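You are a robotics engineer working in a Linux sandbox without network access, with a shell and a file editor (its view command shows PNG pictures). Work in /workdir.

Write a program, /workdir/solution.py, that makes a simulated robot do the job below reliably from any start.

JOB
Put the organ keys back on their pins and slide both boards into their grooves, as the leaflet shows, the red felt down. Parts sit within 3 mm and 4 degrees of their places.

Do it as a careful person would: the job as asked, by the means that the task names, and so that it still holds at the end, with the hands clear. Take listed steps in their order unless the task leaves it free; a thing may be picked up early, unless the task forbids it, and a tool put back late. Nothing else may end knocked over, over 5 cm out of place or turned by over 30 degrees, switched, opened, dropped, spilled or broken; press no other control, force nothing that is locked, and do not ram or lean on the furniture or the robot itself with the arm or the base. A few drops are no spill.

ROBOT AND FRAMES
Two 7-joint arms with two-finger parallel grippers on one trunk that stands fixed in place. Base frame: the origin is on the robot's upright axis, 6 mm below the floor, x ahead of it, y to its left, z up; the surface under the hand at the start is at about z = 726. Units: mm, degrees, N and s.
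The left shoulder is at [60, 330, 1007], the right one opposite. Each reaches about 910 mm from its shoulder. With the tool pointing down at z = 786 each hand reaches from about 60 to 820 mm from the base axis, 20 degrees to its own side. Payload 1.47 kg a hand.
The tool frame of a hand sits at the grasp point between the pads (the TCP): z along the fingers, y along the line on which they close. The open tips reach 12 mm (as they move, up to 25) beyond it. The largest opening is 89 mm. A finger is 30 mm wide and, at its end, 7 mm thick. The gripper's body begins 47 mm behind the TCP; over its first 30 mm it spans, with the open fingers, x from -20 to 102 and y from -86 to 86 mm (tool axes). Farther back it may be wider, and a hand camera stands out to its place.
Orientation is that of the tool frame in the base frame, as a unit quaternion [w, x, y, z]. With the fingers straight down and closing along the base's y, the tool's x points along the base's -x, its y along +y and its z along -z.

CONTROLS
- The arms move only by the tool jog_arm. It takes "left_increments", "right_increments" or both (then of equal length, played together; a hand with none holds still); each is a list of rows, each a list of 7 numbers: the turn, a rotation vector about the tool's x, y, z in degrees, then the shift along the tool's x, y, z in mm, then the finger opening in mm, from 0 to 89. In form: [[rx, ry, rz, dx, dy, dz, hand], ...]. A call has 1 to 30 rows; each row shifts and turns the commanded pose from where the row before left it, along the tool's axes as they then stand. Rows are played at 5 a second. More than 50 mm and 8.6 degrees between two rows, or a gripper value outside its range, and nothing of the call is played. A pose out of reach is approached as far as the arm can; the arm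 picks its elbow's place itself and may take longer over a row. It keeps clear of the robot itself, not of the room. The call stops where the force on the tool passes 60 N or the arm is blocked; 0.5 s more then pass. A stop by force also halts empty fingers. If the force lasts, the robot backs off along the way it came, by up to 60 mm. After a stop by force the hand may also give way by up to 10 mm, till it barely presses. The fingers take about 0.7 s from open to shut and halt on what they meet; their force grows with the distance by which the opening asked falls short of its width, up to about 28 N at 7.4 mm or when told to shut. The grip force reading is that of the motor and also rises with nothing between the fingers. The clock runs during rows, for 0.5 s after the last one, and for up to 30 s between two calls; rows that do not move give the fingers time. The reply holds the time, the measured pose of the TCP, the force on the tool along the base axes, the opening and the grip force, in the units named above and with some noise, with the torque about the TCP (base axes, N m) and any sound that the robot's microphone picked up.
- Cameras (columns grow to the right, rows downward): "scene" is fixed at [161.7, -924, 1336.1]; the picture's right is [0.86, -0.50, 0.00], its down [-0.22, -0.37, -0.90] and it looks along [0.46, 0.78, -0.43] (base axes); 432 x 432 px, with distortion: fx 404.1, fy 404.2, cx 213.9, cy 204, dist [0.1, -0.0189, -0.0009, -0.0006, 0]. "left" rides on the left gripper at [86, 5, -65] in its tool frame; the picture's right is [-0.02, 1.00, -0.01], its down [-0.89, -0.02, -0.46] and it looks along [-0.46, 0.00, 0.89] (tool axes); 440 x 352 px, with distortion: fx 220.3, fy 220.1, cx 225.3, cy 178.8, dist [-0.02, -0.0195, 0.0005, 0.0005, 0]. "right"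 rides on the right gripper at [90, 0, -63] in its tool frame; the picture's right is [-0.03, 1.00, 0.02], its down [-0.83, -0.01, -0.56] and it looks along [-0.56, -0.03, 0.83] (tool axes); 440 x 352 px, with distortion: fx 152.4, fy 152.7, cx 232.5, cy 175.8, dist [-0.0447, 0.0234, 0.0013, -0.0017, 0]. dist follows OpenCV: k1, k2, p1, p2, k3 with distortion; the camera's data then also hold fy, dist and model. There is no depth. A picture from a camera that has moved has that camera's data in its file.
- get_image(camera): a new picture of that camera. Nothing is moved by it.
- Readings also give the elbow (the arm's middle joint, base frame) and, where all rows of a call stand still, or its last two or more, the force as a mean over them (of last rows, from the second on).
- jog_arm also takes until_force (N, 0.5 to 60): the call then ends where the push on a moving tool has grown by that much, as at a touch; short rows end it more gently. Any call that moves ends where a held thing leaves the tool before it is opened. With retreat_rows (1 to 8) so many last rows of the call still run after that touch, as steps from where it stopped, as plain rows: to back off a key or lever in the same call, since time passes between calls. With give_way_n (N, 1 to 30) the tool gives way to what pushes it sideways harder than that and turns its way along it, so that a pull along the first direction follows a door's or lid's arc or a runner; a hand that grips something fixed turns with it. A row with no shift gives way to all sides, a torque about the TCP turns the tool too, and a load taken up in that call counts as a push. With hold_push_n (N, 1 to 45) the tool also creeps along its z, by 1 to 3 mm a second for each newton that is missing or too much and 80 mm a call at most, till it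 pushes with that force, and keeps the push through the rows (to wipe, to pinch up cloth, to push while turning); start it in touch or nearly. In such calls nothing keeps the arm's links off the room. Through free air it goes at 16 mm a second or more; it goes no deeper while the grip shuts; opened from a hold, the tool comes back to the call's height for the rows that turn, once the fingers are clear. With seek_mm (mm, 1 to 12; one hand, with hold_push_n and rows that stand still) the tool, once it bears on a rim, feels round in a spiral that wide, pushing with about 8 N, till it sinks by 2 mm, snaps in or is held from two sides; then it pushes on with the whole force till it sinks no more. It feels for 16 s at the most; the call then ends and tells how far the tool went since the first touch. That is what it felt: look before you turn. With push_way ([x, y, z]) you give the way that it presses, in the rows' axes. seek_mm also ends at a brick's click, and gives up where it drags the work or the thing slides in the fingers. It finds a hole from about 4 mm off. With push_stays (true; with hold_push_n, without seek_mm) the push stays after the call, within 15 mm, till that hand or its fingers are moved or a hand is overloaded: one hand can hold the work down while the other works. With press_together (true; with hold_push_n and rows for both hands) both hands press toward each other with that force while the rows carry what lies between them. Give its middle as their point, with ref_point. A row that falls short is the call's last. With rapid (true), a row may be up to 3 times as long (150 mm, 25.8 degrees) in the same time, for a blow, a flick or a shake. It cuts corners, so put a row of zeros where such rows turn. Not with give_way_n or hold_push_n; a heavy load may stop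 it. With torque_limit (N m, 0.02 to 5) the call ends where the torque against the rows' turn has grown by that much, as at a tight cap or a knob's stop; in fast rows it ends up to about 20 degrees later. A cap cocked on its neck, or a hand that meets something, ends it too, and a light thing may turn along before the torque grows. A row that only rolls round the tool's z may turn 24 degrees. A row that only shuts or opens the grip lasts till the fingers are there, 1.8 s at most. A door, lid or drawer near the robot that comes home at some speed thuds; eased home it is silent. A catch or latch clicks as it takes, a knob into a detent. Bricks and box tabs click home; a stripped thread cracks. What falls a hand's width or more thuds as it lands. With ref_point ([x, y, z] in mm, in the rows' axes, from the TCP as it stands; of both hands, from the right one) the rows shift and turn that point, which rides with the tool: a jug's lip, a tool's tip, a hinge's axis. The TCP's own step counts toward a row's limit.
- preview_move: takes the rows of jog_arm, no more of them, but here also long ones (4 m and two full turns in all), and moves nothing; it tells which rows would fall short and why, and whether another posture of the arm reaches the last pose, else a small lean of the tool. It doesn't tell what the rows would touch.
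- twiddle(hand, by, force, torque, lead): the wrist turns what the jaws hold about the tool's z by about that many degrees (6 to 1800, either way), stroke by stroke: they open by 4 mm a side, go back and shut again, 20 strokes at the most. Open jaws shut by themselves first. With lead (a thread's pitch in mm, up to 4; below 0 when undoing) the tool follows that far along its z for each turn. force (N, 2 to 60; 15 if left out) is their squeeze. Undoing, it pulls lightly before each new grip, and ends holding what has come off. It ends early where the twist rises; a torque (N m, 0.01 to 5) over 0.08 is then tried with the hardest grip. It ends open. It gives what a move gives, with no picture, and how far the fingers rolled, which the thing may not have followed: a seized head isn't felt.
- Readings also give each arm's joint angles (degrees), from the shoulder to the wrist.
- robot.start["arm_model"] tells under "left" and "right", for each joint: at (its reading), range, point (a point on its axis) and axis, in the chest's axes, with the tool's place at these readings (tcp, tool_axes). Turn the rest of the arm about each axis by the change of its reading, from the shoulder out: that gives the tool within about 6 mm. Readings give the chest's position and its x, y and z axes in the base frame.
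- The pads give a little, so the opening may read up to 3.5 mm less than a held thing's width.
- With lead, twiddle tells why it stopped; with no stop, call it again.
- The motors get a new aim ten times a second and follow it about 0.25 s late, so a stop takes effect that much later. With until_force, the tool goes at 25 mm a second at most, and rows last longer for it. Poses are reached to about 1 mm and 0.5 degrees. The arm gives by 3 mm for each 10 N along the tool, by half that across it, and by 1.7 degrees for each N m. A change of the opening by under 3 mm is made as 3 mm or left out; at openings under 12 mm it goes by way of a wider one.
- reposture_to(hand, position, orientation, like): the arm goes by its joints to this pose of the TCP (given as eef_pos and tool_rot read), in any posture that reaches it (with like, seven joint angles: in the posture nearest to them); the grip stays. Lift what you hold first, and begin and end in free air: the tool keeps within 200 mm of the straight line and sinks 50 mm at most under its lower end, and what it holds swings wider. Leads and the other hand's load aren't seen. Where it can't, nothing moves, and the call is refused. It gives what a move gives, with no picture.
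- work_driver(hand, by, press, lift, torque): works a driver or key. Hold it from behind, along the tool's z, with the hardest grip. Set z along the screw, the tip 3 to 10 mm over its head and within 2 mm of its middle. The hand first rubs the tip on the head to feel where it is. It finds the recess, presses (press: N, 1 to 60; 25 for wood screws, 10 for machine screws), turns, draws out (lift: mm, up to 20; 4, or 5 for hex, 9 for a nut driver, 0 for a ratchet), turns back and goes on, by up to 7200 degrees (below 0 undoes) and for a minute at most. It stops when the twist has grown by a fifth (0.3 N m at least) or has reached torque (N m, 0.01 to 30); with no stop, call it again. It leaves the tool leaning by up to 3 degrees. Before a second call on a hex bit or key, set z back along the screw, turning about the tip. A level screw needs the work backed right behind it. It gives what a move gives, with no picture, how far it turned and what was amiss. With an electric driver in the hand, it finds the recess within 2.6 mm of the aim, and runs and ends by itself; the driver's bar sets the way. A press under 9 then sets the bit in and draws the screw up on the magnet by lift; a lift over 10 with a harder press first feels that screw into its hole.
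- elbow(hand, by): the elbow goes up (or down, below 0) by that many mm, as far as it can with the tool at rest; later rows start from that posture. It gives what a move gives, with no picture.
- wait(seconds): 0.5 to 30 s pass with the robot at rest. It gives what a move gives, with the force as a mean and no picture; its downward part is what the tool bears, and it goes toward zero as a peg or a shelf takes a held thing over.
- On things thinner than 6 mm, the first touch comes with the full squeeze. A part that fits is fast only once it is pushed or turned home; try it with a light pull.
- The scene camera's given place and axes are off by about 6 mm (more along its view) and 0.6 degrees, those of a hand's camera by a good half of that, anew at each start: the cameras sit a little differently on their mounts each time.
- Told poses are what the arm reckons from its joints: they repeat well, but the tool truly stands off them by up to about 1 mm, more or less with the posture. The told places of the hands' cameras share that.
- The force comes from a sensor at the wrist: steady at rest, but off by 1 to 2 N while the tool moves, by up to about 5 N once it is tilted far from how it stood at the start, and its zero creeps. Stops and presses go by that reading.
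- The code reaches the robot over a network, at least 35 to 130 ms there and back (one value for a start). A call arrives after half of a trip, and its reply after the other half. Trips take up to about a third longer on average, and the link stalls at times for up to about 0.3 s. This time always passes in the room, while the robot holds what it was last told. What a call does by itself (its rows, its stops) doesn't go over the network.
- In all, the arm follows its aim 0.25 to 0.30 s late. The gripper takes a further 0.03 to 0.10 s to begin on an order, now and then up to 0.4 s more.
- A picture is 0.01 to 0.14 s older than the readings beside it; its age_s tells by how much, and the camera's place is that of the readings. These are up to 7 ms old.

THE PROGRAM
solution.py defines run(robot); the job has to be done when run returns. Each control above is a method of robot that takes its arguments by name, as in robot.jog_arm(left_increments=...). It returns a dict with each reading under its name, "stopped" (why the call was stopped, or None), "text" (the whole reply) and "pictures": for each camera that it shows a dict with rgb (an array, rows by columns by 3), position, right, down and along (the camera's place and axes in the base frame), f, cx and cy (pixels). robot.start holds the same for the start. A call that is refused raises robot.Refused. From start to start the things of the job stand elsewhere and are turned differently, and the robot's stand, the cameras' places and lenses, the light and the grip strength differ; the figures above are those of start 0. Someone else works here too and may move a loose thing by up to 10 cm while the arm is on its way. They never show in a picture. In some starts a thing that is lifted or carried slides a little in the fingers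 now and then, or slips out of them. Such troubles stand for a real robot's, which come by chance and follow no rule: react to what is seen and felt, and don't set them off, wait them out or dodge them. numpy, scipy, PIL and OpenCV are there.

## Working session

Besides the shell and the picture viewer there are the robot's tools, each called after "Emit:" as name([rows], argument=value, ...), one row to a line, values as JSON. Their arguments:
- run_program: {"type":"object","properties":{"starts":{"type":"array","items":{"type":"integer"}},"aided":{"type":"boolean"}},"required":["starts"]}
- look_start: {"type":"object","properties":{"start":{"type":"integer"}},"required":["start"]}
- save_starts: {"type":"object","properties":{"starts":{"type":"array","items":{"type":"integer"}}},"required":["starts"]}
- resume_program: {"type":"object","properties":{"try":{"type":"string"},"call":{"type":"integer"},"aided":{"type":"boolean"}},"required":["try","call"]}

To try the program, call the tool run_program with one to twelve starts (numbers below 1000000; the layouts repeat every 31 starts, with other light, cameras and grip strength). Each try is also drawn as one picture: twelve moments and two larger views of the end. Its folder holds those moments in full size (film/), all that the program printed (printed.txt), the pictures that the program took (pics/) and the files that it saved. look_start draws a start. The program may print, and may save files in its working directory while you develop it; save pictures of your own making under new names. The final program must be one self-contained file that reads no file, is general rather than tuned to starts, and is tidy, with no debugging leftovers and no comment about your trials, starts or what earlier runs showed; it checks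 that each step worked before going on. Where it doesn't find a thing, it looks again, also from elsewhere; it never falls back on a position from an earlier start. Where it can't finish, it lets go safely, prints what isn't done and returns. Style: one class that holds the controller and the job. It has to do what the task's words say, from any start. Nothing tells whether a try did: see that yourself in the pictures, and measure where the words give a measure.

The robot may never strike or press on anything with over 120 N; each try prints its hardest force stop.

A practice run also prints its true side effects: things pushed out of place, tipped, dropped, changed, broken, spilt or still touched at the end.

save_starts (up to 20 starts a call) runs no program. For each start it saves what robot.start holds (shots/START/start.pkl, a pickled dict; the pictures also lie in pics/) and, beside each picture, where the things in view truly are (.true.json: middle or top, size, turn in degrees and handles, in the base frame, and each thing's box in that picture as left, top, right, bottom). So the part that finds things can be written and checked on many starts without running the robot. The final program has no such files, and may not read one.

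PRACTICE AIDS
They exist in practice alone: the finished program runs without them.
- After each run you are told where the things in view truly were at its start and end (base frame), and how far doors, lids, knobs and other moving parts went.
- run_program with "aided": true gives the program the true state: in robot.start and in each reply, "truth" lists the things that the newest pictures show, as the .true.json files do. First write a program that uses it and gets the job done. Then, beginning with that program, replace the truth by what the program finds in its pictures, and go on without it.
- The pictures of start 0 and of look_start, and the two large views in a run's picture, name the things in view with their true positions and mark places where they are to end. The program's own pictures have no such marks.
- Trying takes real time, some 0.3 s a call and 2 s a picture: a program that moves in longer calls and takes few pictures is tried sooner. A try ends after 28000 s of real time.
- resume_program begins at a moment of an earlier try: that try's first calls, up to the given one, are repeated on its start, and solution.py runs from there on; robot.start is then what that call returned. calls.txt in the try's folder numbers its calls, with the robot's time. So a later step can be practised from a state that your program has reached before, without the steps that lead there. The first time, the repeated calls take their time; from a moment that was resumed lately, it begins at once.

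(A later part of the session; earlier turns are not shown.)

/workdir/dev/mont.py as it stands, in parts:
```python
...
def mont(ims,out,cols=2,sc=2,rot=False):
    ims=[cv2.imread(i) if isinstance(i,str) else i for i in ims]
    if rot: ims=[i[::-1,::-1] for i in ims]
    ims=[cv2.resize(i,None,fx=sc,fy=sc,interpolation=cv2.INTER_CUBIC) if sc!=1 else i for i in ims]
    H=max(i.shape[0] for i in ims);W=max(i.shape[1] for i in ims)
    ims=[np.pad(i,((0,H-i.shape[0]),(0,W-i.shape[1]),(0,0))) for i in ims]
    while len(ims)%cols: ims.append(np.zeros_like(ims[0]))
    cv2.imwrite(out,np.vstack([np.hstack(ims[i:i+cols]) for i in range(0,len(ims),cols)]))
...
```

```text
truly, at the end (base frame, mm): key frame middle [655.0, -140.0, 761.0], turned -103.0 degrees; white organ key middle [730.0, 236.0, 737.0], turned 78.0 degrees; black organ key middle [657.0, -331.0, 743.0], turned 91.0 degrees; white organ key middle [709.0, 140.0, 737.0], turned 75.0 degrees; black organ key middle [639.0, -368.0, 743.0], turned -95.0 degrees; white organ key middle [608.0, -522.0, 737.0], turned 84.0 degrees; white organ key middle [689.0, 45.0, 737.0], turned 78.0 degrees; black organ key middle [766.0, -463.0, 743.0], turned -6.0 degrees; white organ key middle [740.0, 283.0, 737.0], turned 78.0 degrees; black organ key middle [649.0, -435.0, 743.0], turned 82.0 degrees; white organ key middle [698.0, 80.0, 737.0], turned 80.0 degrees; black organ key middle [617.0, -473.0, 743.0], turned 78.0 degrees; white organ key middle [719.0, 188.0, 737.0], turned 78.0 degrees; white organ key middle [612.0, -571.0, 737.0], turned 77.0 degrees; low front board middle [641.0, -400.0, 739.0], turned 174.0 degrees; felted stop board middle [871.0, 138.0, 746.0], turned 83.0 degrees
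  88.] None
right [ 499. -104.  853.  -16.   -1.   26.] 0.9 293 [ 19.   7.  13. 134. -47.  30.  86.] None
right [431. -88. 772.  -0.   0.  -0.] 1.7 281 [  9.  16.  23. 134. -13.  31.  42.] None
right [431. -88. 732.  -0.   0.  -0.] 15.0 280 [ 11.  21.  21. 134. -16.  27.  45.] stopped in row 19 (right hand): the force on the tool changed by as much as was asked; the commanded pose now lies on the row's line, as far along as the tool got
right [431. -88. 922.  -0.   0.  -0.] 0.8 247 [  6.  -2.  26. 126.   1.  56.  32.] None
right [ 554. -350.  889.   -3.   -1.   31.] 1.0 341 [-11.  -1.   7. 147. -11.   4.  10.] None
right [ 704. -350.  869.   -3.   -1.   31.] 1.3 195 [ -8.  25.   5. 114. -17.  11.  15.] None
right [ 704. -540.  869.   -3.   -1.   31.] 1.8 159 [-38.  32.  20. 105.  -6.  15. -15.] None
right [ 554. -540.  889.   -3.   -1.   31.] 1.5 293 [-71.   9.  48. 136.  20.  10. -41.] None
right [ 450. -450. 1000.   -0.    0.   10.] 2.3 280 [-71. -29.  45. 132.  28.  63. -39.] None

start 19: the program ran to its end; ended at 73 s after 46 calls; force stops 0; side effects: none; picture: runs/008_start19/film.png
truly, at the start (base frame, mm): key frame middle [672.0, -119.0, 749.0], turned -84.0 degrees; white organ key middle [618.0, 280.0, 730.0], turned 83.0 degrees; black organ key middle [722.0, -297.0, 735.0], turned -79.0 degrees; white organ key middle [635.0, 166.0, 730.0], turned 97.0 degrees; black organ key middle [858.0, -413.0, 735.0], turned 26.0 degrees; white organ key middle [722.0, -492.0, 730.0], turned 99.0 degrees; white organ key middle [651.0, 61.0, 730.0], turned 93.0 degrees; black organ key middle [785.0, 209.0, 735.0], turned 175.0 degrees; white organ key middle [605.0, 326.0, 730.0], turned 95.0 degrees; black organ key middle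 [739.0, -417.0, 735.0], turned 101.0 degrees; white organ key middle [648.0, 110.0, 730.0], turned 94.0 degrees; black organ key middle [733.0, -452.0, 735.0], turned 100.0 degrees; white organ key middle [634.0, 226.0, 730.0], turned 93.0 degrees; white organ key middle [738.0, -552.0, 730.0], turned -80.0 degrees; low front board middle [700.0, -333.0, 731.0], turned -164.0 degrees; felted stop board middle [710.0, -375.0, 738.0], turned -172.0 degrees
truly, at the end (base frame, mm): key frame middle [672.0, -119.0, 749.0], turned -84.0 degrees; white organ key middle [618.0, 280.0, 730.0], turned 83.0 degrees; black organ key middle [722.0, -297.0, 735.0], turned -79.0 degrees; white organ key middle [635.0, 166.0, 730.0], turned 97.0 degrees; black organ key middle [858.0, -413.0, 735.0], turned 26.0 degrees; white organ key middle [722.0, -492.0, 730.0], turned 99.0 degrees; white organ key middle [651.0, 61.0, 730.0], turned 93.0 degrees; black organ key middle [785.0, 209.0, 735.0], turned 175.0 degrees; white organ key middle [605.0, 326.0, 730.0], turned 95.0 degrees; black organ key middle [739.0, -417.0, 735.0], turned 101.0 degrees; white organ key middle [648.0, 110.0, 730.0], turned 94.0 degrees; black organ key middle [733.0, -452.0, 735.0], turned 100.0 degrees; white organ key middle [634.0, 226.0, 730.0], turned 93.0 degrees; white organ key middle [738.0, -552.0, 730.0], turned -80.0 degrees; low front board middle [700.0, -333.0, 731.0], turned -164.0 degrees; felted stop board middle [710.0, -375.0, 738.0], turned -172.0 degrees
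[ 500. -130.  851.    1.   -2.   22.] 1.6 315 [  5.   4.  20. 140. -37.  19.  56.] None
right [ 443. -143.  765.   -0.    0.   -0.] 1.7 298 [  1.  16.  24. 138. -14.  29.  36.] None
right [ 443. -143.  725.   -0.    0.   -0.] 15.6 296 [  3.  20.  22. 137. -18.  25.  39.] stopped in row 19 (right hand): the force on the tool changed by as much as was asked; the commanded pose now lies on the row's line, as far along as the tool got
right [ 443. -143.  915.   -0.    0.   -0.] 1.3 265 [ -2.  -6.  28. 132.   4.  53.  23.] None
right [ 558. -322.  886.   -5.   -1.   27.] 1.5 323 [-16.   0.  16. 143. -17.  10.  21.] None
right [ 708. -322.  866.   -5.   -1.   27.] 2.0 178 [-11.  27.  12. 109. -25.  19.  26.] None
right [ 708. -512.  866.   -5.   -1.   27.] 2.0 153 [-37.  33.  23. 103. -17.  20.  -2.] None
right [ 558. -512.  886.   -5.   -1.   27.] 1.8 290 [-65.   8.  44. 136.   8.  12. -25.] None
right [ 450. -450. 1000.   -0.    0.   10.] 1.5 280 [-65. -27.  40. 133.  25.  61. -38.] None
```

```bash
cd /workdir && ls && cat solution.py
```

```text
dev
pics
runs
shots
solution.py
start0
tmp
import numpy as np, pickle
from scipy.spatial.transform import Rotation
inv = np.linalg.inv
SIDE = {"left": 1, "right": -1}
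DOWN = np.diag([1.0, -1.0, -1.0, 1.0])
def shift(x=0.0, y=0.0, z=0.0):
    m = np.eye(4); m[:3, 3] = x, y, z; return m
def turn(heading=0.0, roll=0.0, pitch=0.0):
    m = np.eye(4); m[:3, :3] = Rotation.from_euler("ZXY", (heading, roll, -pitch), degrees=True).as_matrix(); return m
def angles(m):
    return Rotation.from_matrix(m[:3, :3]).as_euler("ZXY", degrees=True) * (1, 1, -1)
class J:
    def __init__(s, robot):
        s.robot = robot; s.reading = robot.start; s.aim = {h: s.tool(h) for h in SIDE}; s.opening = {h: 89 for h in SIDE}; s.views=[]
        s.mount = {}
        for h in SIDE:
            p = robot.start['pictures'][h]; c = shift(*p['position']); c[:3,:3] = np.array([p['right'],p['down'],p['along']]).T
            s.mount[h] = inv(s.tool(h)) @ c
    def tool(s, h):
        m = shift(*s.reading[h + "_eef_pos"]); m[:3, :3] = Rotation.from_quat(np.roll(s.reading[h + "_tool_rot"], -1)).as_matrix(); return m
    def spare(s, h, T):
        d = T[:3,3] - 247*T[:3,2] - [60, 330*SIDE[h], 1007]; a = d @ T[:3,2]; b = np.linalg.norm(d - a*T[:3,2])
        return 648 - np.hypot(a, b-76)
    def move(s, h, *way, opening=None, step=45, **kw):
        if opening is not None: s.opening[h] = opening
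        rows = []; now = s.aim[h]
        for goal in way:
            a = np.r_[now[:3,3], angles(now@DOWN)]; b = np.r_[goal[:3,3], angles(goal@DOWN)]
            n = int(max(1, np.ceil(np.linalg.norm((b-a)[:3])/step), np.ceil(np.abs((b-a)[3:]).sum()/8.4)))
            for t in np.linspace(a, b, n+1)[1:]:
                nx = shift(*t[:3]) @ turn(*t[3:]) @ DOWN; d = inv(now) @ nx; now = nx
                rows.append(np.r_[Rotation.from_matrix(d[:3,:3]).as_rotvec(degrees=True), d[:3,3], s.opening[h]].tolist())
        if not kw: rows += [[0]*6+[s.opening[h]]]*2
        for i in range(0, len(rows), 30):
            s.reading = s.robot.jog_arm(**{h+'_increments': rows[i:i+30]}, **kw)
            if s.reading['stopped']: break
        e = np.linalg.norm(s.tool(h)[:3,3]-now[:3,3])
        s.aim[h] = s.tool(h) if s.reading['stopped'] or e > 3 else now
        print(h, np.round(b), round(e,1), round(s.spare(h,now)), np.round(s.reading[h+'_joint angles']), s.reading['stopped'])
    def look(s, h, pos, heading, tilt, name):
        T = shift(*pos) @ turn(heading, 0, tilt) @ DOWN @ turn(90) @ inv(s.mount[h])
        while s.spare(h, T) < 8:
            d = T[:2,3] - [60, 330*SIDE[h]]; T[:2,3] -= 3*d/np.linalg.norm(d)
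        s.move(h, T)
        p = dict(s.robot.get_image(camera=h)['pictures'][h]); p.update(hand=h, name=name, tool=s.tool(h), opening=s.reading[h+'_grip_width']); s.views.append(p)
def run(robot):
    np.set_printoptions(suppress=True,linewidth=200)
    s = J(robot); truth = robot.start['truth']
    for h, sg in SIDE.items():
        T = shift(450, sg*400, 1000) @ turn(0,0,10) @ DOWN
        s.reading = robot.reposture_to(hand=h, position=T[:3,3].tolist(), orientation=np.roll(Rotation.from_matrix(T[:3,:3]).as_quat(),1).tolist(), like=[-10,-20,0,135,0,55,0])
        s.aim[h] = s.tool(h); print(s.reading['stopped'], s.reading[h+'_joint angles'])
    touch = {}
    for h, sg in SIDE.items():
        s.look(h, (580, sg*80, 1100), 0, 0, 'over')
        fr = [t for t in s.robot.get_image(camera='scene')['truth']+truth if t['name']=='key frame'][0] if not [t for t in truth if t['name']=='key frame'] else [t for t in truth if t['name']=='key frame'][0]
        z = fr['foot_top_z'][0]; yaw = fr['yaw']+90; F = shift(*fr['centre'][:2], z) @ turn(yaw)
        at = lambda *p: (F @ shift(*p))[:3,3]
        s.look(h, at(-30,-sg*40,270), yaw+sg*60, -15, 'frame')
        s.look(h, at(0,sg*50,260), yaw-sg*85, -5, 'frame')
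        s.look(h, at(20,0,190), yaw, -5, 'frame')
        s.look(h, at(-110,0,230), yaw, -10, 'frame')
        b = at(-230,0,0)
        s.move(h, shift(*b) @ shift(z=50) @ DOWN, opening=14)
        s.move(h, shift(*b) @ shift(z=10) @ DOWN, step=1.5, until_force=2.5)
        touch[h] = s.tool(h)
        s.move(h, shift(*b) @ shift(z=200) @ DOWN, opening=89)
        for x, y, hh in ((-60,210,270),(90,210,250),(90,400,250),(-60,400,270)):
            s.look(h, (fr['centre'][0]+x, fr['centre'][1]+sg*y, z+hh), 0, -5, 'tray')
        s.move(h, shift(450, sg*450, 1000) @ turn(0,0,10) @ DOWN)
    pickle.dump(dict(views=s.views, touch=touch, start=robot.start), open('data.pkl','wb'))
    print('\n'*1500)
```

```bash
cd /workdir && cat dev/fit0.py && cat dev/mont.py && cat dev/lay.py && cat dev/base.py && cat tmp/fitframe.py
```

```text
import sys; sys.path.insert(0,'dev')
from base import *
from scipy.ndimage import map_coordinates
from scipy.optimize import least_squares
np.set_printoptions(precision=2,suppress=True,linewidth=200)
def campose(pic,c):
    R=np.array([pic['right'],pic['down'],pic['along']]).T
    return pic['position']+R@c[:3],R@Rot.from_rotvec(c[3:6],degrees=True).as_matrix()
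def proj(pic,c,P):
    p,R=campose(pic,c);X=(P-p)@R;z=np.maximum(X[...,2],1);x=X[...,0]/z;y=X[...,1]/z
    k1,k2,p1,p2,k3=pic['dist'];r=x*x+y*y;r=np.minimum(r,4);g=1+k1*r+k2*r*r
    return np.stack([pic['f']*(x*g+2*p1*x*y+p2*(r+2*x*x))+pic['cx'],pic['fy']*(y*g+p1*(r+2*y*y)+2*p2*x*y)+pic['cy']],-1)
def inside(P,B,e=0):
    return ((P[:,None]>B[None,:,0]-e)&(P[:,None]<B[None,:,1]+e)).all(-1)
def hidden(P,eye,B):
    d=eye-P; d=np.where(abs(d)<1e-9,1e-9,d)
    a=(B[None,:,0]+.05-P[:,None])/d[:,None]; b=(B[None,:,1]-.05-P[:,None])/d[:,None]
    lo=np.minimum(a,b).max(-1);hi=np.maximum(a,b).min(-1)
    return ((hi>np.maximum(lo,0))).any(1)
def render_id(pic,c,T,B,ss=1):
    Rw,t=T;p,R=campose(pic,c)
    u,v=np.meshgrid((np.arange(440*ss)+.5)/ss-.5,(np.arange(352*ss)+.5)/ss-.5)
    K=np.array([[pic['f'],0,pic['cx']],[0,pic['fy'],pic['cy']],[0,0,1]])
    n=cv2.undistortPointsIter(np.stack([u,v],-1).reshape(-1,1,2),K,np.array(pic['dist']),None,None,(3,30,1e-6))[:,0]
    d=np.c_[n,np.ones(len(n))]@R.T@Rw; o=(p-t)@Rw
    best=np.full(len(d),1e9);idx=np.full(len(d),-1)
    for i,b in enumerate(B):
        a=(b[0]-o)/d;bb=(b[1]-o)/d;l=np.minimum(a,bb);lo=l.max(1);hi=np.maximum(a,bb).min(1)
        m=(hi>lo)&(lo>0)&(lo<best-1e-6);best[m]=lo[m];idx[m]=i*3+l.argmax(1)[m]
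    return idx.reshape(u.shape)
def samples(B,mat,step=4):
    out=[]
    for i,b in enumerate(B):
        for ax in range(3):
            o=[a for a in range(3) if a!=ax]; L=b[1,ax]-b[0,ax]
            if L<3: continue
            n=max(1,int(L/step))
            for a in(0,1):
                for c in(0,1):
                    for t in (np.arange(n)+.5)/n:
                        w=np.zeros(3);w[ax]=t;w[o[0]]=a;w[o[1]]=c; out.append((i,ax,*w))
    out=np.array(out);I=out[:,0].astype(int);A=out[:,1].astype(int);W=out[:,2:]
    P=B[I,0]*(1-W)+B[I,1]*W
    E=np.eye(3);q=[]
    for a,c in((1,1),(1,-1),(-1,-1),(-1,1)):
        m=inside(P+.1*a*E[(A+1)%3]+.1*c*E[(A+2)%3],B); q.append((m*np.array(mat)).max(1))
    q=np.array(q).T
    flat=((q[:,0]==q[:,1])&(q[:,2]==q[:,3]))|((q[:,1]==q[:,2])&(q[:,0]==q[:,3]))|(q>0).all(1)
    return I[~flat],A[~flat],W[~flat]
def fingermask(pic):
    m=np.zeros((352,440),np.uint8)
    if pic['hand']=='left':
        cv2.fillPoly(m,[np.array([(108,240),(126,240),(142,282),(130,330),(100,352),(15,352),(50,325)]),np.array([(316,236),(340,236),(390,320),(435,352),(360,352),(320,320),(306,280)])],1)
    return m
def fitmodel(pics,model,x0,names,prior,ranges=(6,4,3,2,2),minc=6,step=4):
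    x=x0.copy()
    ims=[cv2.GaussianBlur(p['rgb'].astype(np.float32),(0,0),.6) for p in pics]
    for rad in ranges:
        B,mat,T,c=model(x);I,A,W=samples(B,mat,step);P=B[I,0]*(1-W)+B[I,1]*W;obs=[]
        for pic,im in zip(pics,ims):
            eye=(campose(pic,c)[0]-T[1])@T[0];Pw=P@T[0].T+T[1]
            uv=proj(pic,c,Pw);d=proj(pic,c,Pw+T[0].T[A])-uv;n=np.c_[-d[:,1],d[:,0]];ln=np.linalg.norm(n,axis=1);n/=ln[:,None]+1e-9
            ok=~hidden(P,eye,B)&(uv>8).all(1)&(uv<[432,344]).all(1)&(ln>.25)&(((Pw-pic['position'])@pic['along'])>.5*np.linalg.norm(Pw-pic['position'],axis=1))
            ok[ok]=fingermask(pic)[uv[ok,1].astype(int),uv[ok,0].astype(int)]==0
            k=np.where(ok)[0];uv=uv[k];n=n[k];t=np.arange(-rad-.5,rad+.51,.25)
            q=uv[:,None]+t[None,:,None]*n[:,None];tt=np.c_[n[:,1],-n[:,0]][:,None]
            pr=sum(cv2.remap(im,*(q+j*tt).astype(np.float32).transpose(2,0,1),cv2.INTER_CUBIC) for j in(-1,0,1))/3
            g=np.linalg.norm(pr[:,4:]-pr[:,:-4],axis=-1);t=t[2:-2]
            pk=(g[:,1:-1]>=g[:,2:])&(g[:,1:-1]>=g[:,:-2]);g=g[:,1:-1]*pk;t=t[1:-1]
            j=(np.sqrt(g)*np.exp(-(t/rad)**2*1.5)).argmax(1);s=g[np.arange(len(j)),j];m=s>minc
            obs.append((k[m],(uv+t[j][:,None]*n)[m],n[m],np.minimum(s[m]/25,1)))
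        def f(x):
            B,_,T,c=model(x);P=(B[I,0]*(1-W)+B[I,1]*W)@T[0].T+T[1]
            return np.concatenate([((proj(p,c,P[k])-uv)*n).sum(1)*w for p,(k,uv,n,w) in zip(pics,obs)]+[(x-x0)/prior])
        r=least_squares(f,x,loss='cauchy',f_scale=.5,max_nfev=15);x=r.x
        print(rad,len(r.fun),np.median(abs(r.fun)))
    print({n:round(float(v),2) for n,v in zip(names,x)})
    return x
def overlay(pic,c,T,B,ss=2):
    idx=render_id(pic,c,T,B,ss);im=cv2.resize((255*(pic['rgb'][...,::-1]/255)**.6).astype(np.uint8),None,fx=ss,fy=ss,interpolation=cv2.INTER_CUBIC)
    e=np.zeros(idx.shape,bool);e[:-1]|=idx[1:]!=idx[:-1];e[:,:-1]|=idx[:,1:]!=idx[:,:-1]
    yy,xx=np.mgrid[:idx.shape[0],:idx.shape[1]]
    im[e&((xx//3+yy//3)%3==0)]=(0,255,0);return im
import sys,cv2,numpy as np
def mont(ims,out,cols=2,sc=2,rot=False):
    ims=[cv2.imread(i) if isinstance(i,str) else i for i in ims]
    if rot: ims=[i[::-1,::-1] for i in ims]
    ims=[cv2.resize(i,None,fx=sc,fy=sc,interpolation=cv2.INTER_CUBIC) if sc!=1 else i for i in ims]
    H=max(i.shape[0] for i in ims);W=max(i.shape[1] for i in ims)
    ims=[np.pad(i,((0,H-i.shape[0]),(0,W-i.shape[1]),(0,0))) for i in ims]
    while len(ims)%cols: ims.append(np.zeros_like(ims[0]))
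    cv2.imwrite(out,np.vstack([np.hstack(ims[i:i+cols]) for i in range(0,len(ims),cols)]))
if __name__=='__main__':
    mont(sys.argv[5:],sys.argv[1],int(sys.argv[2]),float(sys.argv[3]),int(sys.argv[4]))
import pickle,json,numpy as np,cv2,os
def things(s):
    out={}
    for c in('scene','left','right'):
        for x in json.load(open(f'shots/{s}/pics/000_{c}.true.json'))['things']:
            out[(x['name'],tuple(x['centre']))]=x
    return list(out.values())
if __name__=='__main__':
  ims=[]
  for s in sorted(map(int,os.listdir('shots'))):
    T=things(s); fr=[t for t in T if t['name']=='key frame'][0]
    far=max(T,key=lambda t:np.hypot(t['centre'][0]-60,abs(t['centre'][1])-330))
    print(s,len(T),fr['centre'],fr['size'],fr['yaw'],fr['foot_top_z'][0],'tilts',set(t['tilt'] for t in T),far['name'],far['centre'],round(np.hypot(far['centre'][0]-60,abs(far['centre'][1])-330)), set(t['name'] for t in T)-{'key frame','white organ key','black organ key','low front board','felted stop board'})
    im=np.full((260,440,3),255,np.uint8); k=1/3
    P=lambda x,y:(int((660-y)*k*16),int((1050-x)*k*16))
    for sy in(330,-330): cv2.circle(im,P(60,sy),int(710*k*16),(200,200,200),1,16,4)
    for t in T:
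        a=np.radians(t['yaw']);u=np.array([np.cos(a),np.sin(a)]);v=np.array([-u[1],u[0]]);c=np.array(t['centre'][:2])
        pts=[P(*(c+i*u*t['size'][0]/2+j*v*t['size'][1]/2)) for i,j in((1,1),(1,-1),(-1,-1),(-1,1))]
        col={'k':(0,100,0),'w':(200,0,0),'b':(0,0,0),'l':(0,150,255),'f':(0,0,255)}[t['name'][0]]
        cv2.polylines(im,[np.array(pts)],1,col,1,16,4)
        if 'organ' in t['name']: cv2.circle(im,P(*(c-v*t['size'][1]*.45)),40,col,-1,16,4)
    cv2.putText(im,str(s),(5,20),0,.6,(0,0,0)); ims.append(im)
  from mont import mont
  mont(ims,'tmp/a.png',4,1)
import numpy as np, cv2, pickle, json
from scipy.spatial.transform import Rotation as Rot
DOWN=np.diag([-1.,1.,-1.])
def Rz(d): return Rot.from_euler('z',d,degrees=True).as_matrix()
def Ry(d): return Rot.from_euler('y',d,degrees=True).as_matrix()
def Rx(d): return Rot.from_euler('x',d,degrees=True).as_matrix()
class Ex:
    def __init__(s,robot):
        s.r=robot; s.last=robot.start; s.g={h:89 for h in('left','right')}; s.shots=[]
        s.cam={}
        for h in('left','right'):
            pic=robot.start['pictures'].get(h) or robot.get_image(camera=h)['pictures'][h]
            p,R=s.pose(h)
            s.cam[h]=(R.T@(pic['position']-p),R.T@np.array([pic['right'],pic['down'],pic['along']]).T)
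    def pose(s,h):
        q=s.last[h+'_tool_rot']
        return np.array(s.last[h+'_eef_pos'],float),Rot.from_quat([q[1],q[2],q[3],q[0]]).as_matrix()
    def rows(s,h,p,R,g=None,step=45,ang=8):
        p0,R0=s.pose(h); g=s.g[h] if g is None else g; s.g[h]=g
        rv=Rot.from_matrix(R0.T@R).as_rotvec(degrees=True); d=np.array(p,float)-p0
        n=int(max(1,np.ceil(np.linalg.norm(d)/step),np.ceil(np.linalg.norm(rv)/ang)))
        out=[];Rc=R0
        for i in range(n):
            out.append([*map(float,rv/n),*map(float,Rc.T@d/n),float(g)])
            Rc=Rc@Rot.from_rotvec(rv/n,degrees=True).as_matrix()
        return out
    def move(s,h,p,R,g=None,step=45,ang=8,fix=1,**kw):
        for k in range(1+fix):
            rows=s.rows(h,p,R,g,step,ang)
            for i in range(0,len(rows),30):
                s.last=s.r.jog_arm(**{h+'_increments':rows[i:i+30]},**kw)
            p1,R1=s.pose(h)
            e=np.linalg.norm(p1-p); ea=np.linalg.norm(Rot.from_matrix(R1.T@R).as_rotvec(degrees=True))
            print('move',h,np.round(p,1),'err',np.round(p1-p,1),round(ea,2),s.last['stopped'],'t',s.last['clock'],list(s.last['pictures']), s.last[h+'_joint angles'])
            if s.last['stopped'] or (e<2 and ea<1): break
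    def look(s,h,cp,Rc,name):
        t,Rm=s.cam[h]; R=Rc@Rm.T; p=np.array(cp)-R@t
        s.move(h,p,R); return s.snap(h,name)
    def snap(s,h,name):
        r=s.r.get_image(camera=h); pic=dict(r['pictures'][h]); pic['name']=name; pic['hand']=h
        pic['read']={k:v for k,v in r.items() if k!='pictures'}
        s.shots.append(pic); return pic
    def save(s): pickle.dump(s.shots,open('shots.pkl','wb'))
def camR(pitch,yaw=0):
    # pitch 0 = straight down, + = looking toward +x
    return Rz(yaw)@Ry(-pitch)@np.array([[0,1,0],[1,0,0],[0,0,-1.]]).T
class Arm:
    def __init__(s,start,h):
        m=start['arm_model'][h]; s.m=m
        s.c=np.array(start['chest position']); s.A=np.array(start['chest axes']).T
        s.at=np.array(m['at']); s.P=np.array(m['point'])@s.A.T+s.c; s.ax=np.array(m['axis'])@s.A.T
        s.ax/=np.linalg.norm(s.ax,axis=1)[:,None]
        s.tcp=s.A@m['tcp']+s.c; s.R=s.A@np.array(m['tool_axes']).T; s.rng=np.array(m['range'])
    def fk(s,q,full=False):
        R=np.eye(3);t=np.zeros(3);P=[];A=[]
        for i in range(7):
            P.append(R@s.P[i]+t);A.append(R@s.ax[i])
            Ri=Rot.from_rotvec(s.ax[i]*np.radians(q[i]-s.at[i])).as_matrix()
            t=t+R@(s.P[i]-Ri@s.P[i]);R=R@Ri
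        if full: return R@s.tcp+t,R@s.R,np.array(P),np.array(A)
        return R@s.tcp+t,R@s.R
    def ik(s,p,R,q0):
        from scipy.optimize import least_squares
        def f(q):
            a,B=s.fk(q); return np.r_[a-p,5*Rot.from_matrix(B@R.T).as_rotvec(degrees=True),.01*(q-q0)]
        r=least_squares(f,q0,bounds=s.rng.T); return r.x,np.linalg.norm(r.fun[:6])
def toolR(yaw,pitch=0,roll=0):
    # yaw: heading of tool x (camera side); pitch: fingers lean toward tool x
    return Rz(yaw)@Rx(roll)@Ry(-pitch)@np.diag([1.,-1,-1])
def camF(pitch,yaw=0):
    # camera on far side; pitch 0 looks straight down, + looks toward heading
    return Rz(yaw)@Ry(-pitch)@np.array([[0,-1,0],[-1,0,0],[0,0,-1.]]).T
import sys; sys.path.insert(0,'dev')
from fit0 import *
from mont import mont
S=pickle.load(open('runs/005_start0/shots.pkl','rb'))
D=dict(cx=-1.4,cy=.5,cz=-1.7,ra=.08,rb=0,rc=.2,x=617,y=-38,z=726,yaw=-11,L=137,Wo=112,Wi=94.5,Hb=23,Hl=47,Ht=74,Xt=17,g2a=29,g2b=42,Wg=103,g2z=50,g1a=-131,g1b=-118,g1z=24,r1a=44,r1b=127,Hr=31,Hf=33,f1a=46,f1b=125,r2a=-57,r2b=-31,f2a=-55,f2b=-33,Wr=93.5)
def model(x):
    d=type('D',(),dict(zip(D,x)))
    B=[[(-d.L,-d.Wo,0),(d.L,d.Wo,d.Hb)]];
    for s in(1,-1):
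        for a,b,y0,y1,h in((-d.L,d.Xt,d.Wg,d.Wo,d.Hl),(d.Xt,d.L,d.Wg,d.Wo,d.Ht),(-d.L,d.g1a,d.Wi,d.Wg,d.Hl),(d.g1b,d.Xt,d.Wi,d.Wg,d.Hl),(d.Xt,d.g2a,d.Wi,d.Wg,d.Ht),(d.g2a,d.g2b,d.Wi,d.Wg,d.g2z),(d.g2b,d.L,d.Wi,d.Wg,d.Ht)):
            B.append([(a,min(s*y0,s*y1),d.Hb),(b,max(s*y0,s*y1),h)])
    mat=[1]*len(B)+[2,3,2,3]
    B+=[[(d.r1a,-d.Wr,d.Hb),(d.r1b,d.Wr,d.Hr)],[(d.f1a,-d.Wr,d.Hr),(d.f1b,d.Wr,d.Hf)],[(d.r2a,-d.Wr,d.Hb),(d.r2b,d.Wr,d.Hr)],[(d.f2a,-d.Wr,d.Hr),(d.f2b,d.Wr,d.Hf)]]
    return np.array(B),mat,(Rz(d.yaw),x[6:9]),x[:6]
if __name__=='__main__':
    x0=np.array(list(D.values()),float);pr=np.full(len(x0),10.);pr[8]=.05
    x=fitmodel(S[4:],model,x0,list(D),pr);np.save('tmp/fx.npy',x)
    B,mat,T,c=model(x)
    mont([overlay(S[i],c,T,B) for i in(6,11,12,14)],'tmp/a.png',2,1)
```

```bash
cd /workdir && cat > dev/data.py <<'E'
import pickle,numpy as np,cv2,glob
def load(s):
    return pickle.load(open(sorted(glob.glob(f'/workdir/runs/*_start{s}/data.pkl'))[0],'rb'))
ST=[1,2,3,4,5,6,7,8,11,12,17,19]
E
python3 -c "
import sys; sys.path.insert(0,'dev')
from data import *; from mont import mont
d=load(1); print([ (v['hand'],v['name']) for v in d['views']], d['views'][0].keys()); print(d['start']['truth'][:3], d['start'].keys())
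mont([v['rgb'][...,::-1] for v in d['views']][:9],'tmp/a.png',3,1)
d=load(4)
mont([v['rgb'][...,::-1] for v in d['views']][9:],'tmp/b.png',3,1)
"
```

```text
[('left', 'over'), ('left', 'frame'), ('left', 'frame'), ('left', 'frame'), ('left', 'frame'), ('left', 'tray'), ('left', 'tray'), ('left', 'tray'), ('left', 'tray'), ('right', 'over'), ('right', 'frame'), ('right', 'frame'), ('right', 'frame'), ('right', 'frame'), ('right', 'tray'), ('right', 'tray'), ('right', 'tray'), ('right', 'tray')] dict_keys(['position', 'right', 'down', 'along', 'f', 'cx', 'cy', 'fy', 'dist', 'model', 'age_s', 'rgb', 'hand', 'name', 'tool', 'opening'])
[{'name': 'key frame', 'centre': [663.0, -70.0, 755.0], 'size': [213.0, 258.0, 70.0], 'yaw': -93.0, 'tilt': 0, 'foot_top_z': [720.0, 790.0]}, {'name': 'white organ key', 'centre': [760.0, 317.0, 735.0], 'size': [21.0, 226.0, 17.0], 'yaw': 80.0, 'tilt': 0, 'foot_top_z': [727.0, 744.0]}, {'name': 'black organ key', 'centre': [699.0, -249.0, 740.0], 'size': [12.0, 178.0, 27.0], 'yaw': 82.0, 'tilt': 0, 'foot_top_z': [727.0, 754.0]}] dict_keys(['stopped', 'text', 'clock', 'left_eef_pos', 'left_tool_rot', 'left_ft_force', 'left_moment', 'left_grip_width', 'left_finger_force', 'left_joint angles', 'left_elbow', 'right_eef_pos', 'right_tool_rot', 'right_ft_force', 'right_moment', 'right_grip_width', 'right_finger_force', 'right_joint angles', 'right_elbow', 'chest position', 'chest axes', 'truth', 'pictures', 'arm_model'])
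```

View /workdir/tmp/a.png

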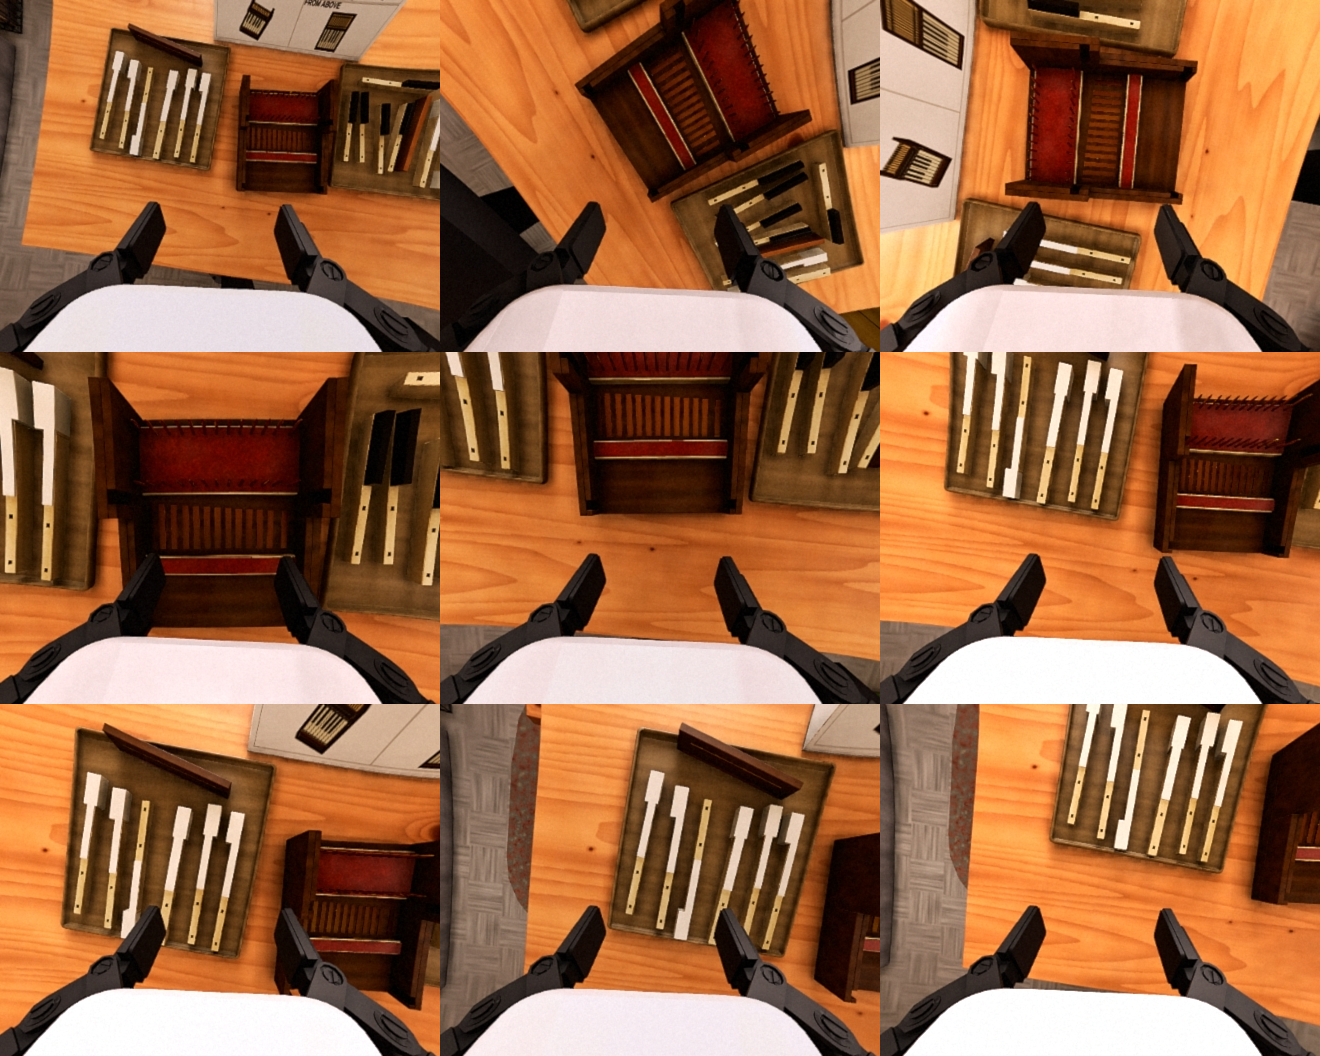

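View /workdir/tmp/b.png

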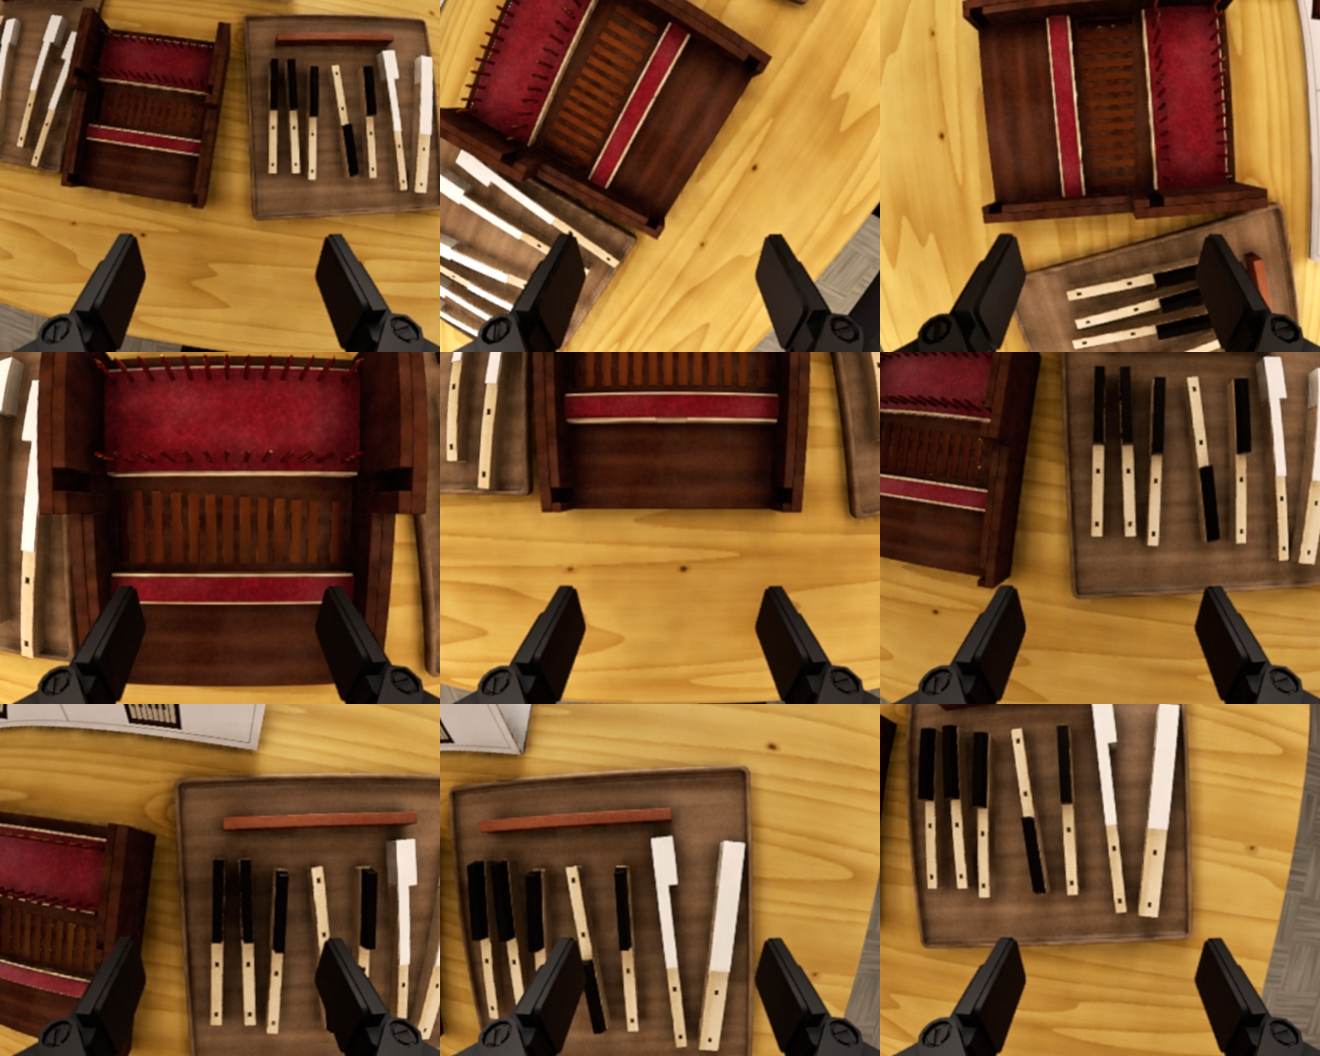

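```bash
cd /workdir && python3 -c "
import sys; sys.path.insert(0,'dev')
from data import *; from mont import mont
A=[];B=[]
for s in ST:
    d=load(s);V=d['views']
    A.append(V[6]['rgb'][:270,:,::-1]);B.append(V[15]['rgb'][:270,:,::-1])
    fr=[t for t in d['start']['truth'] if t['name']=='key frame'][0]
    print(s,round(V[0]['f']),round(V[9]['f']),fr['foot_top_z'],[round(d['touch'][h][2,3]-fr['foot_top_z'][0],1) for h in('left','right')])
mont(A,'tmp/a.png',3,1);mont(B,'tmp/b.png',3,1)
"
```

```text
1 147 230 [720.0, 790.0] [np.float64(25.7), np.float64(25.8)]
2 178 149 [725.0, 795.0] [np.float64(25.3), np.float64(25.2)]
3 171 226 [718.0, 786.0] [np.float64(25.9), np.float64(25.2)]
4 172 230 [723.0, 795.0] [np.float64(26.4), np.float64(25.7)]
5 163 229 [713.0, 789.0] [np.float64(24.8), np.float64(24.9)]
6 173 208 [720.0, 792.0] [np.float64(26.0), np.float64(25.8)]
7 163 164 [721.0, 791.0] [np.float64(25.1), np.float64(25.0)]
8 170 141 [710.0, 783.0] [np.float64(25.5), np.float64(24.4)]
11 183 152 [719.0, 793.0] [np.float64(25.8), np.float64(25.8)]
12 140 184 [711.0, 789.0] [np.float64(25.2), np.float64(24.8)]
17 153 154 [722.0, 800.0] [np.float64(24.5), np.float64(25.0)]
19 188 178 [715.0, 783.0] [np.float64(25.3), np.float64(25.5)]
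```

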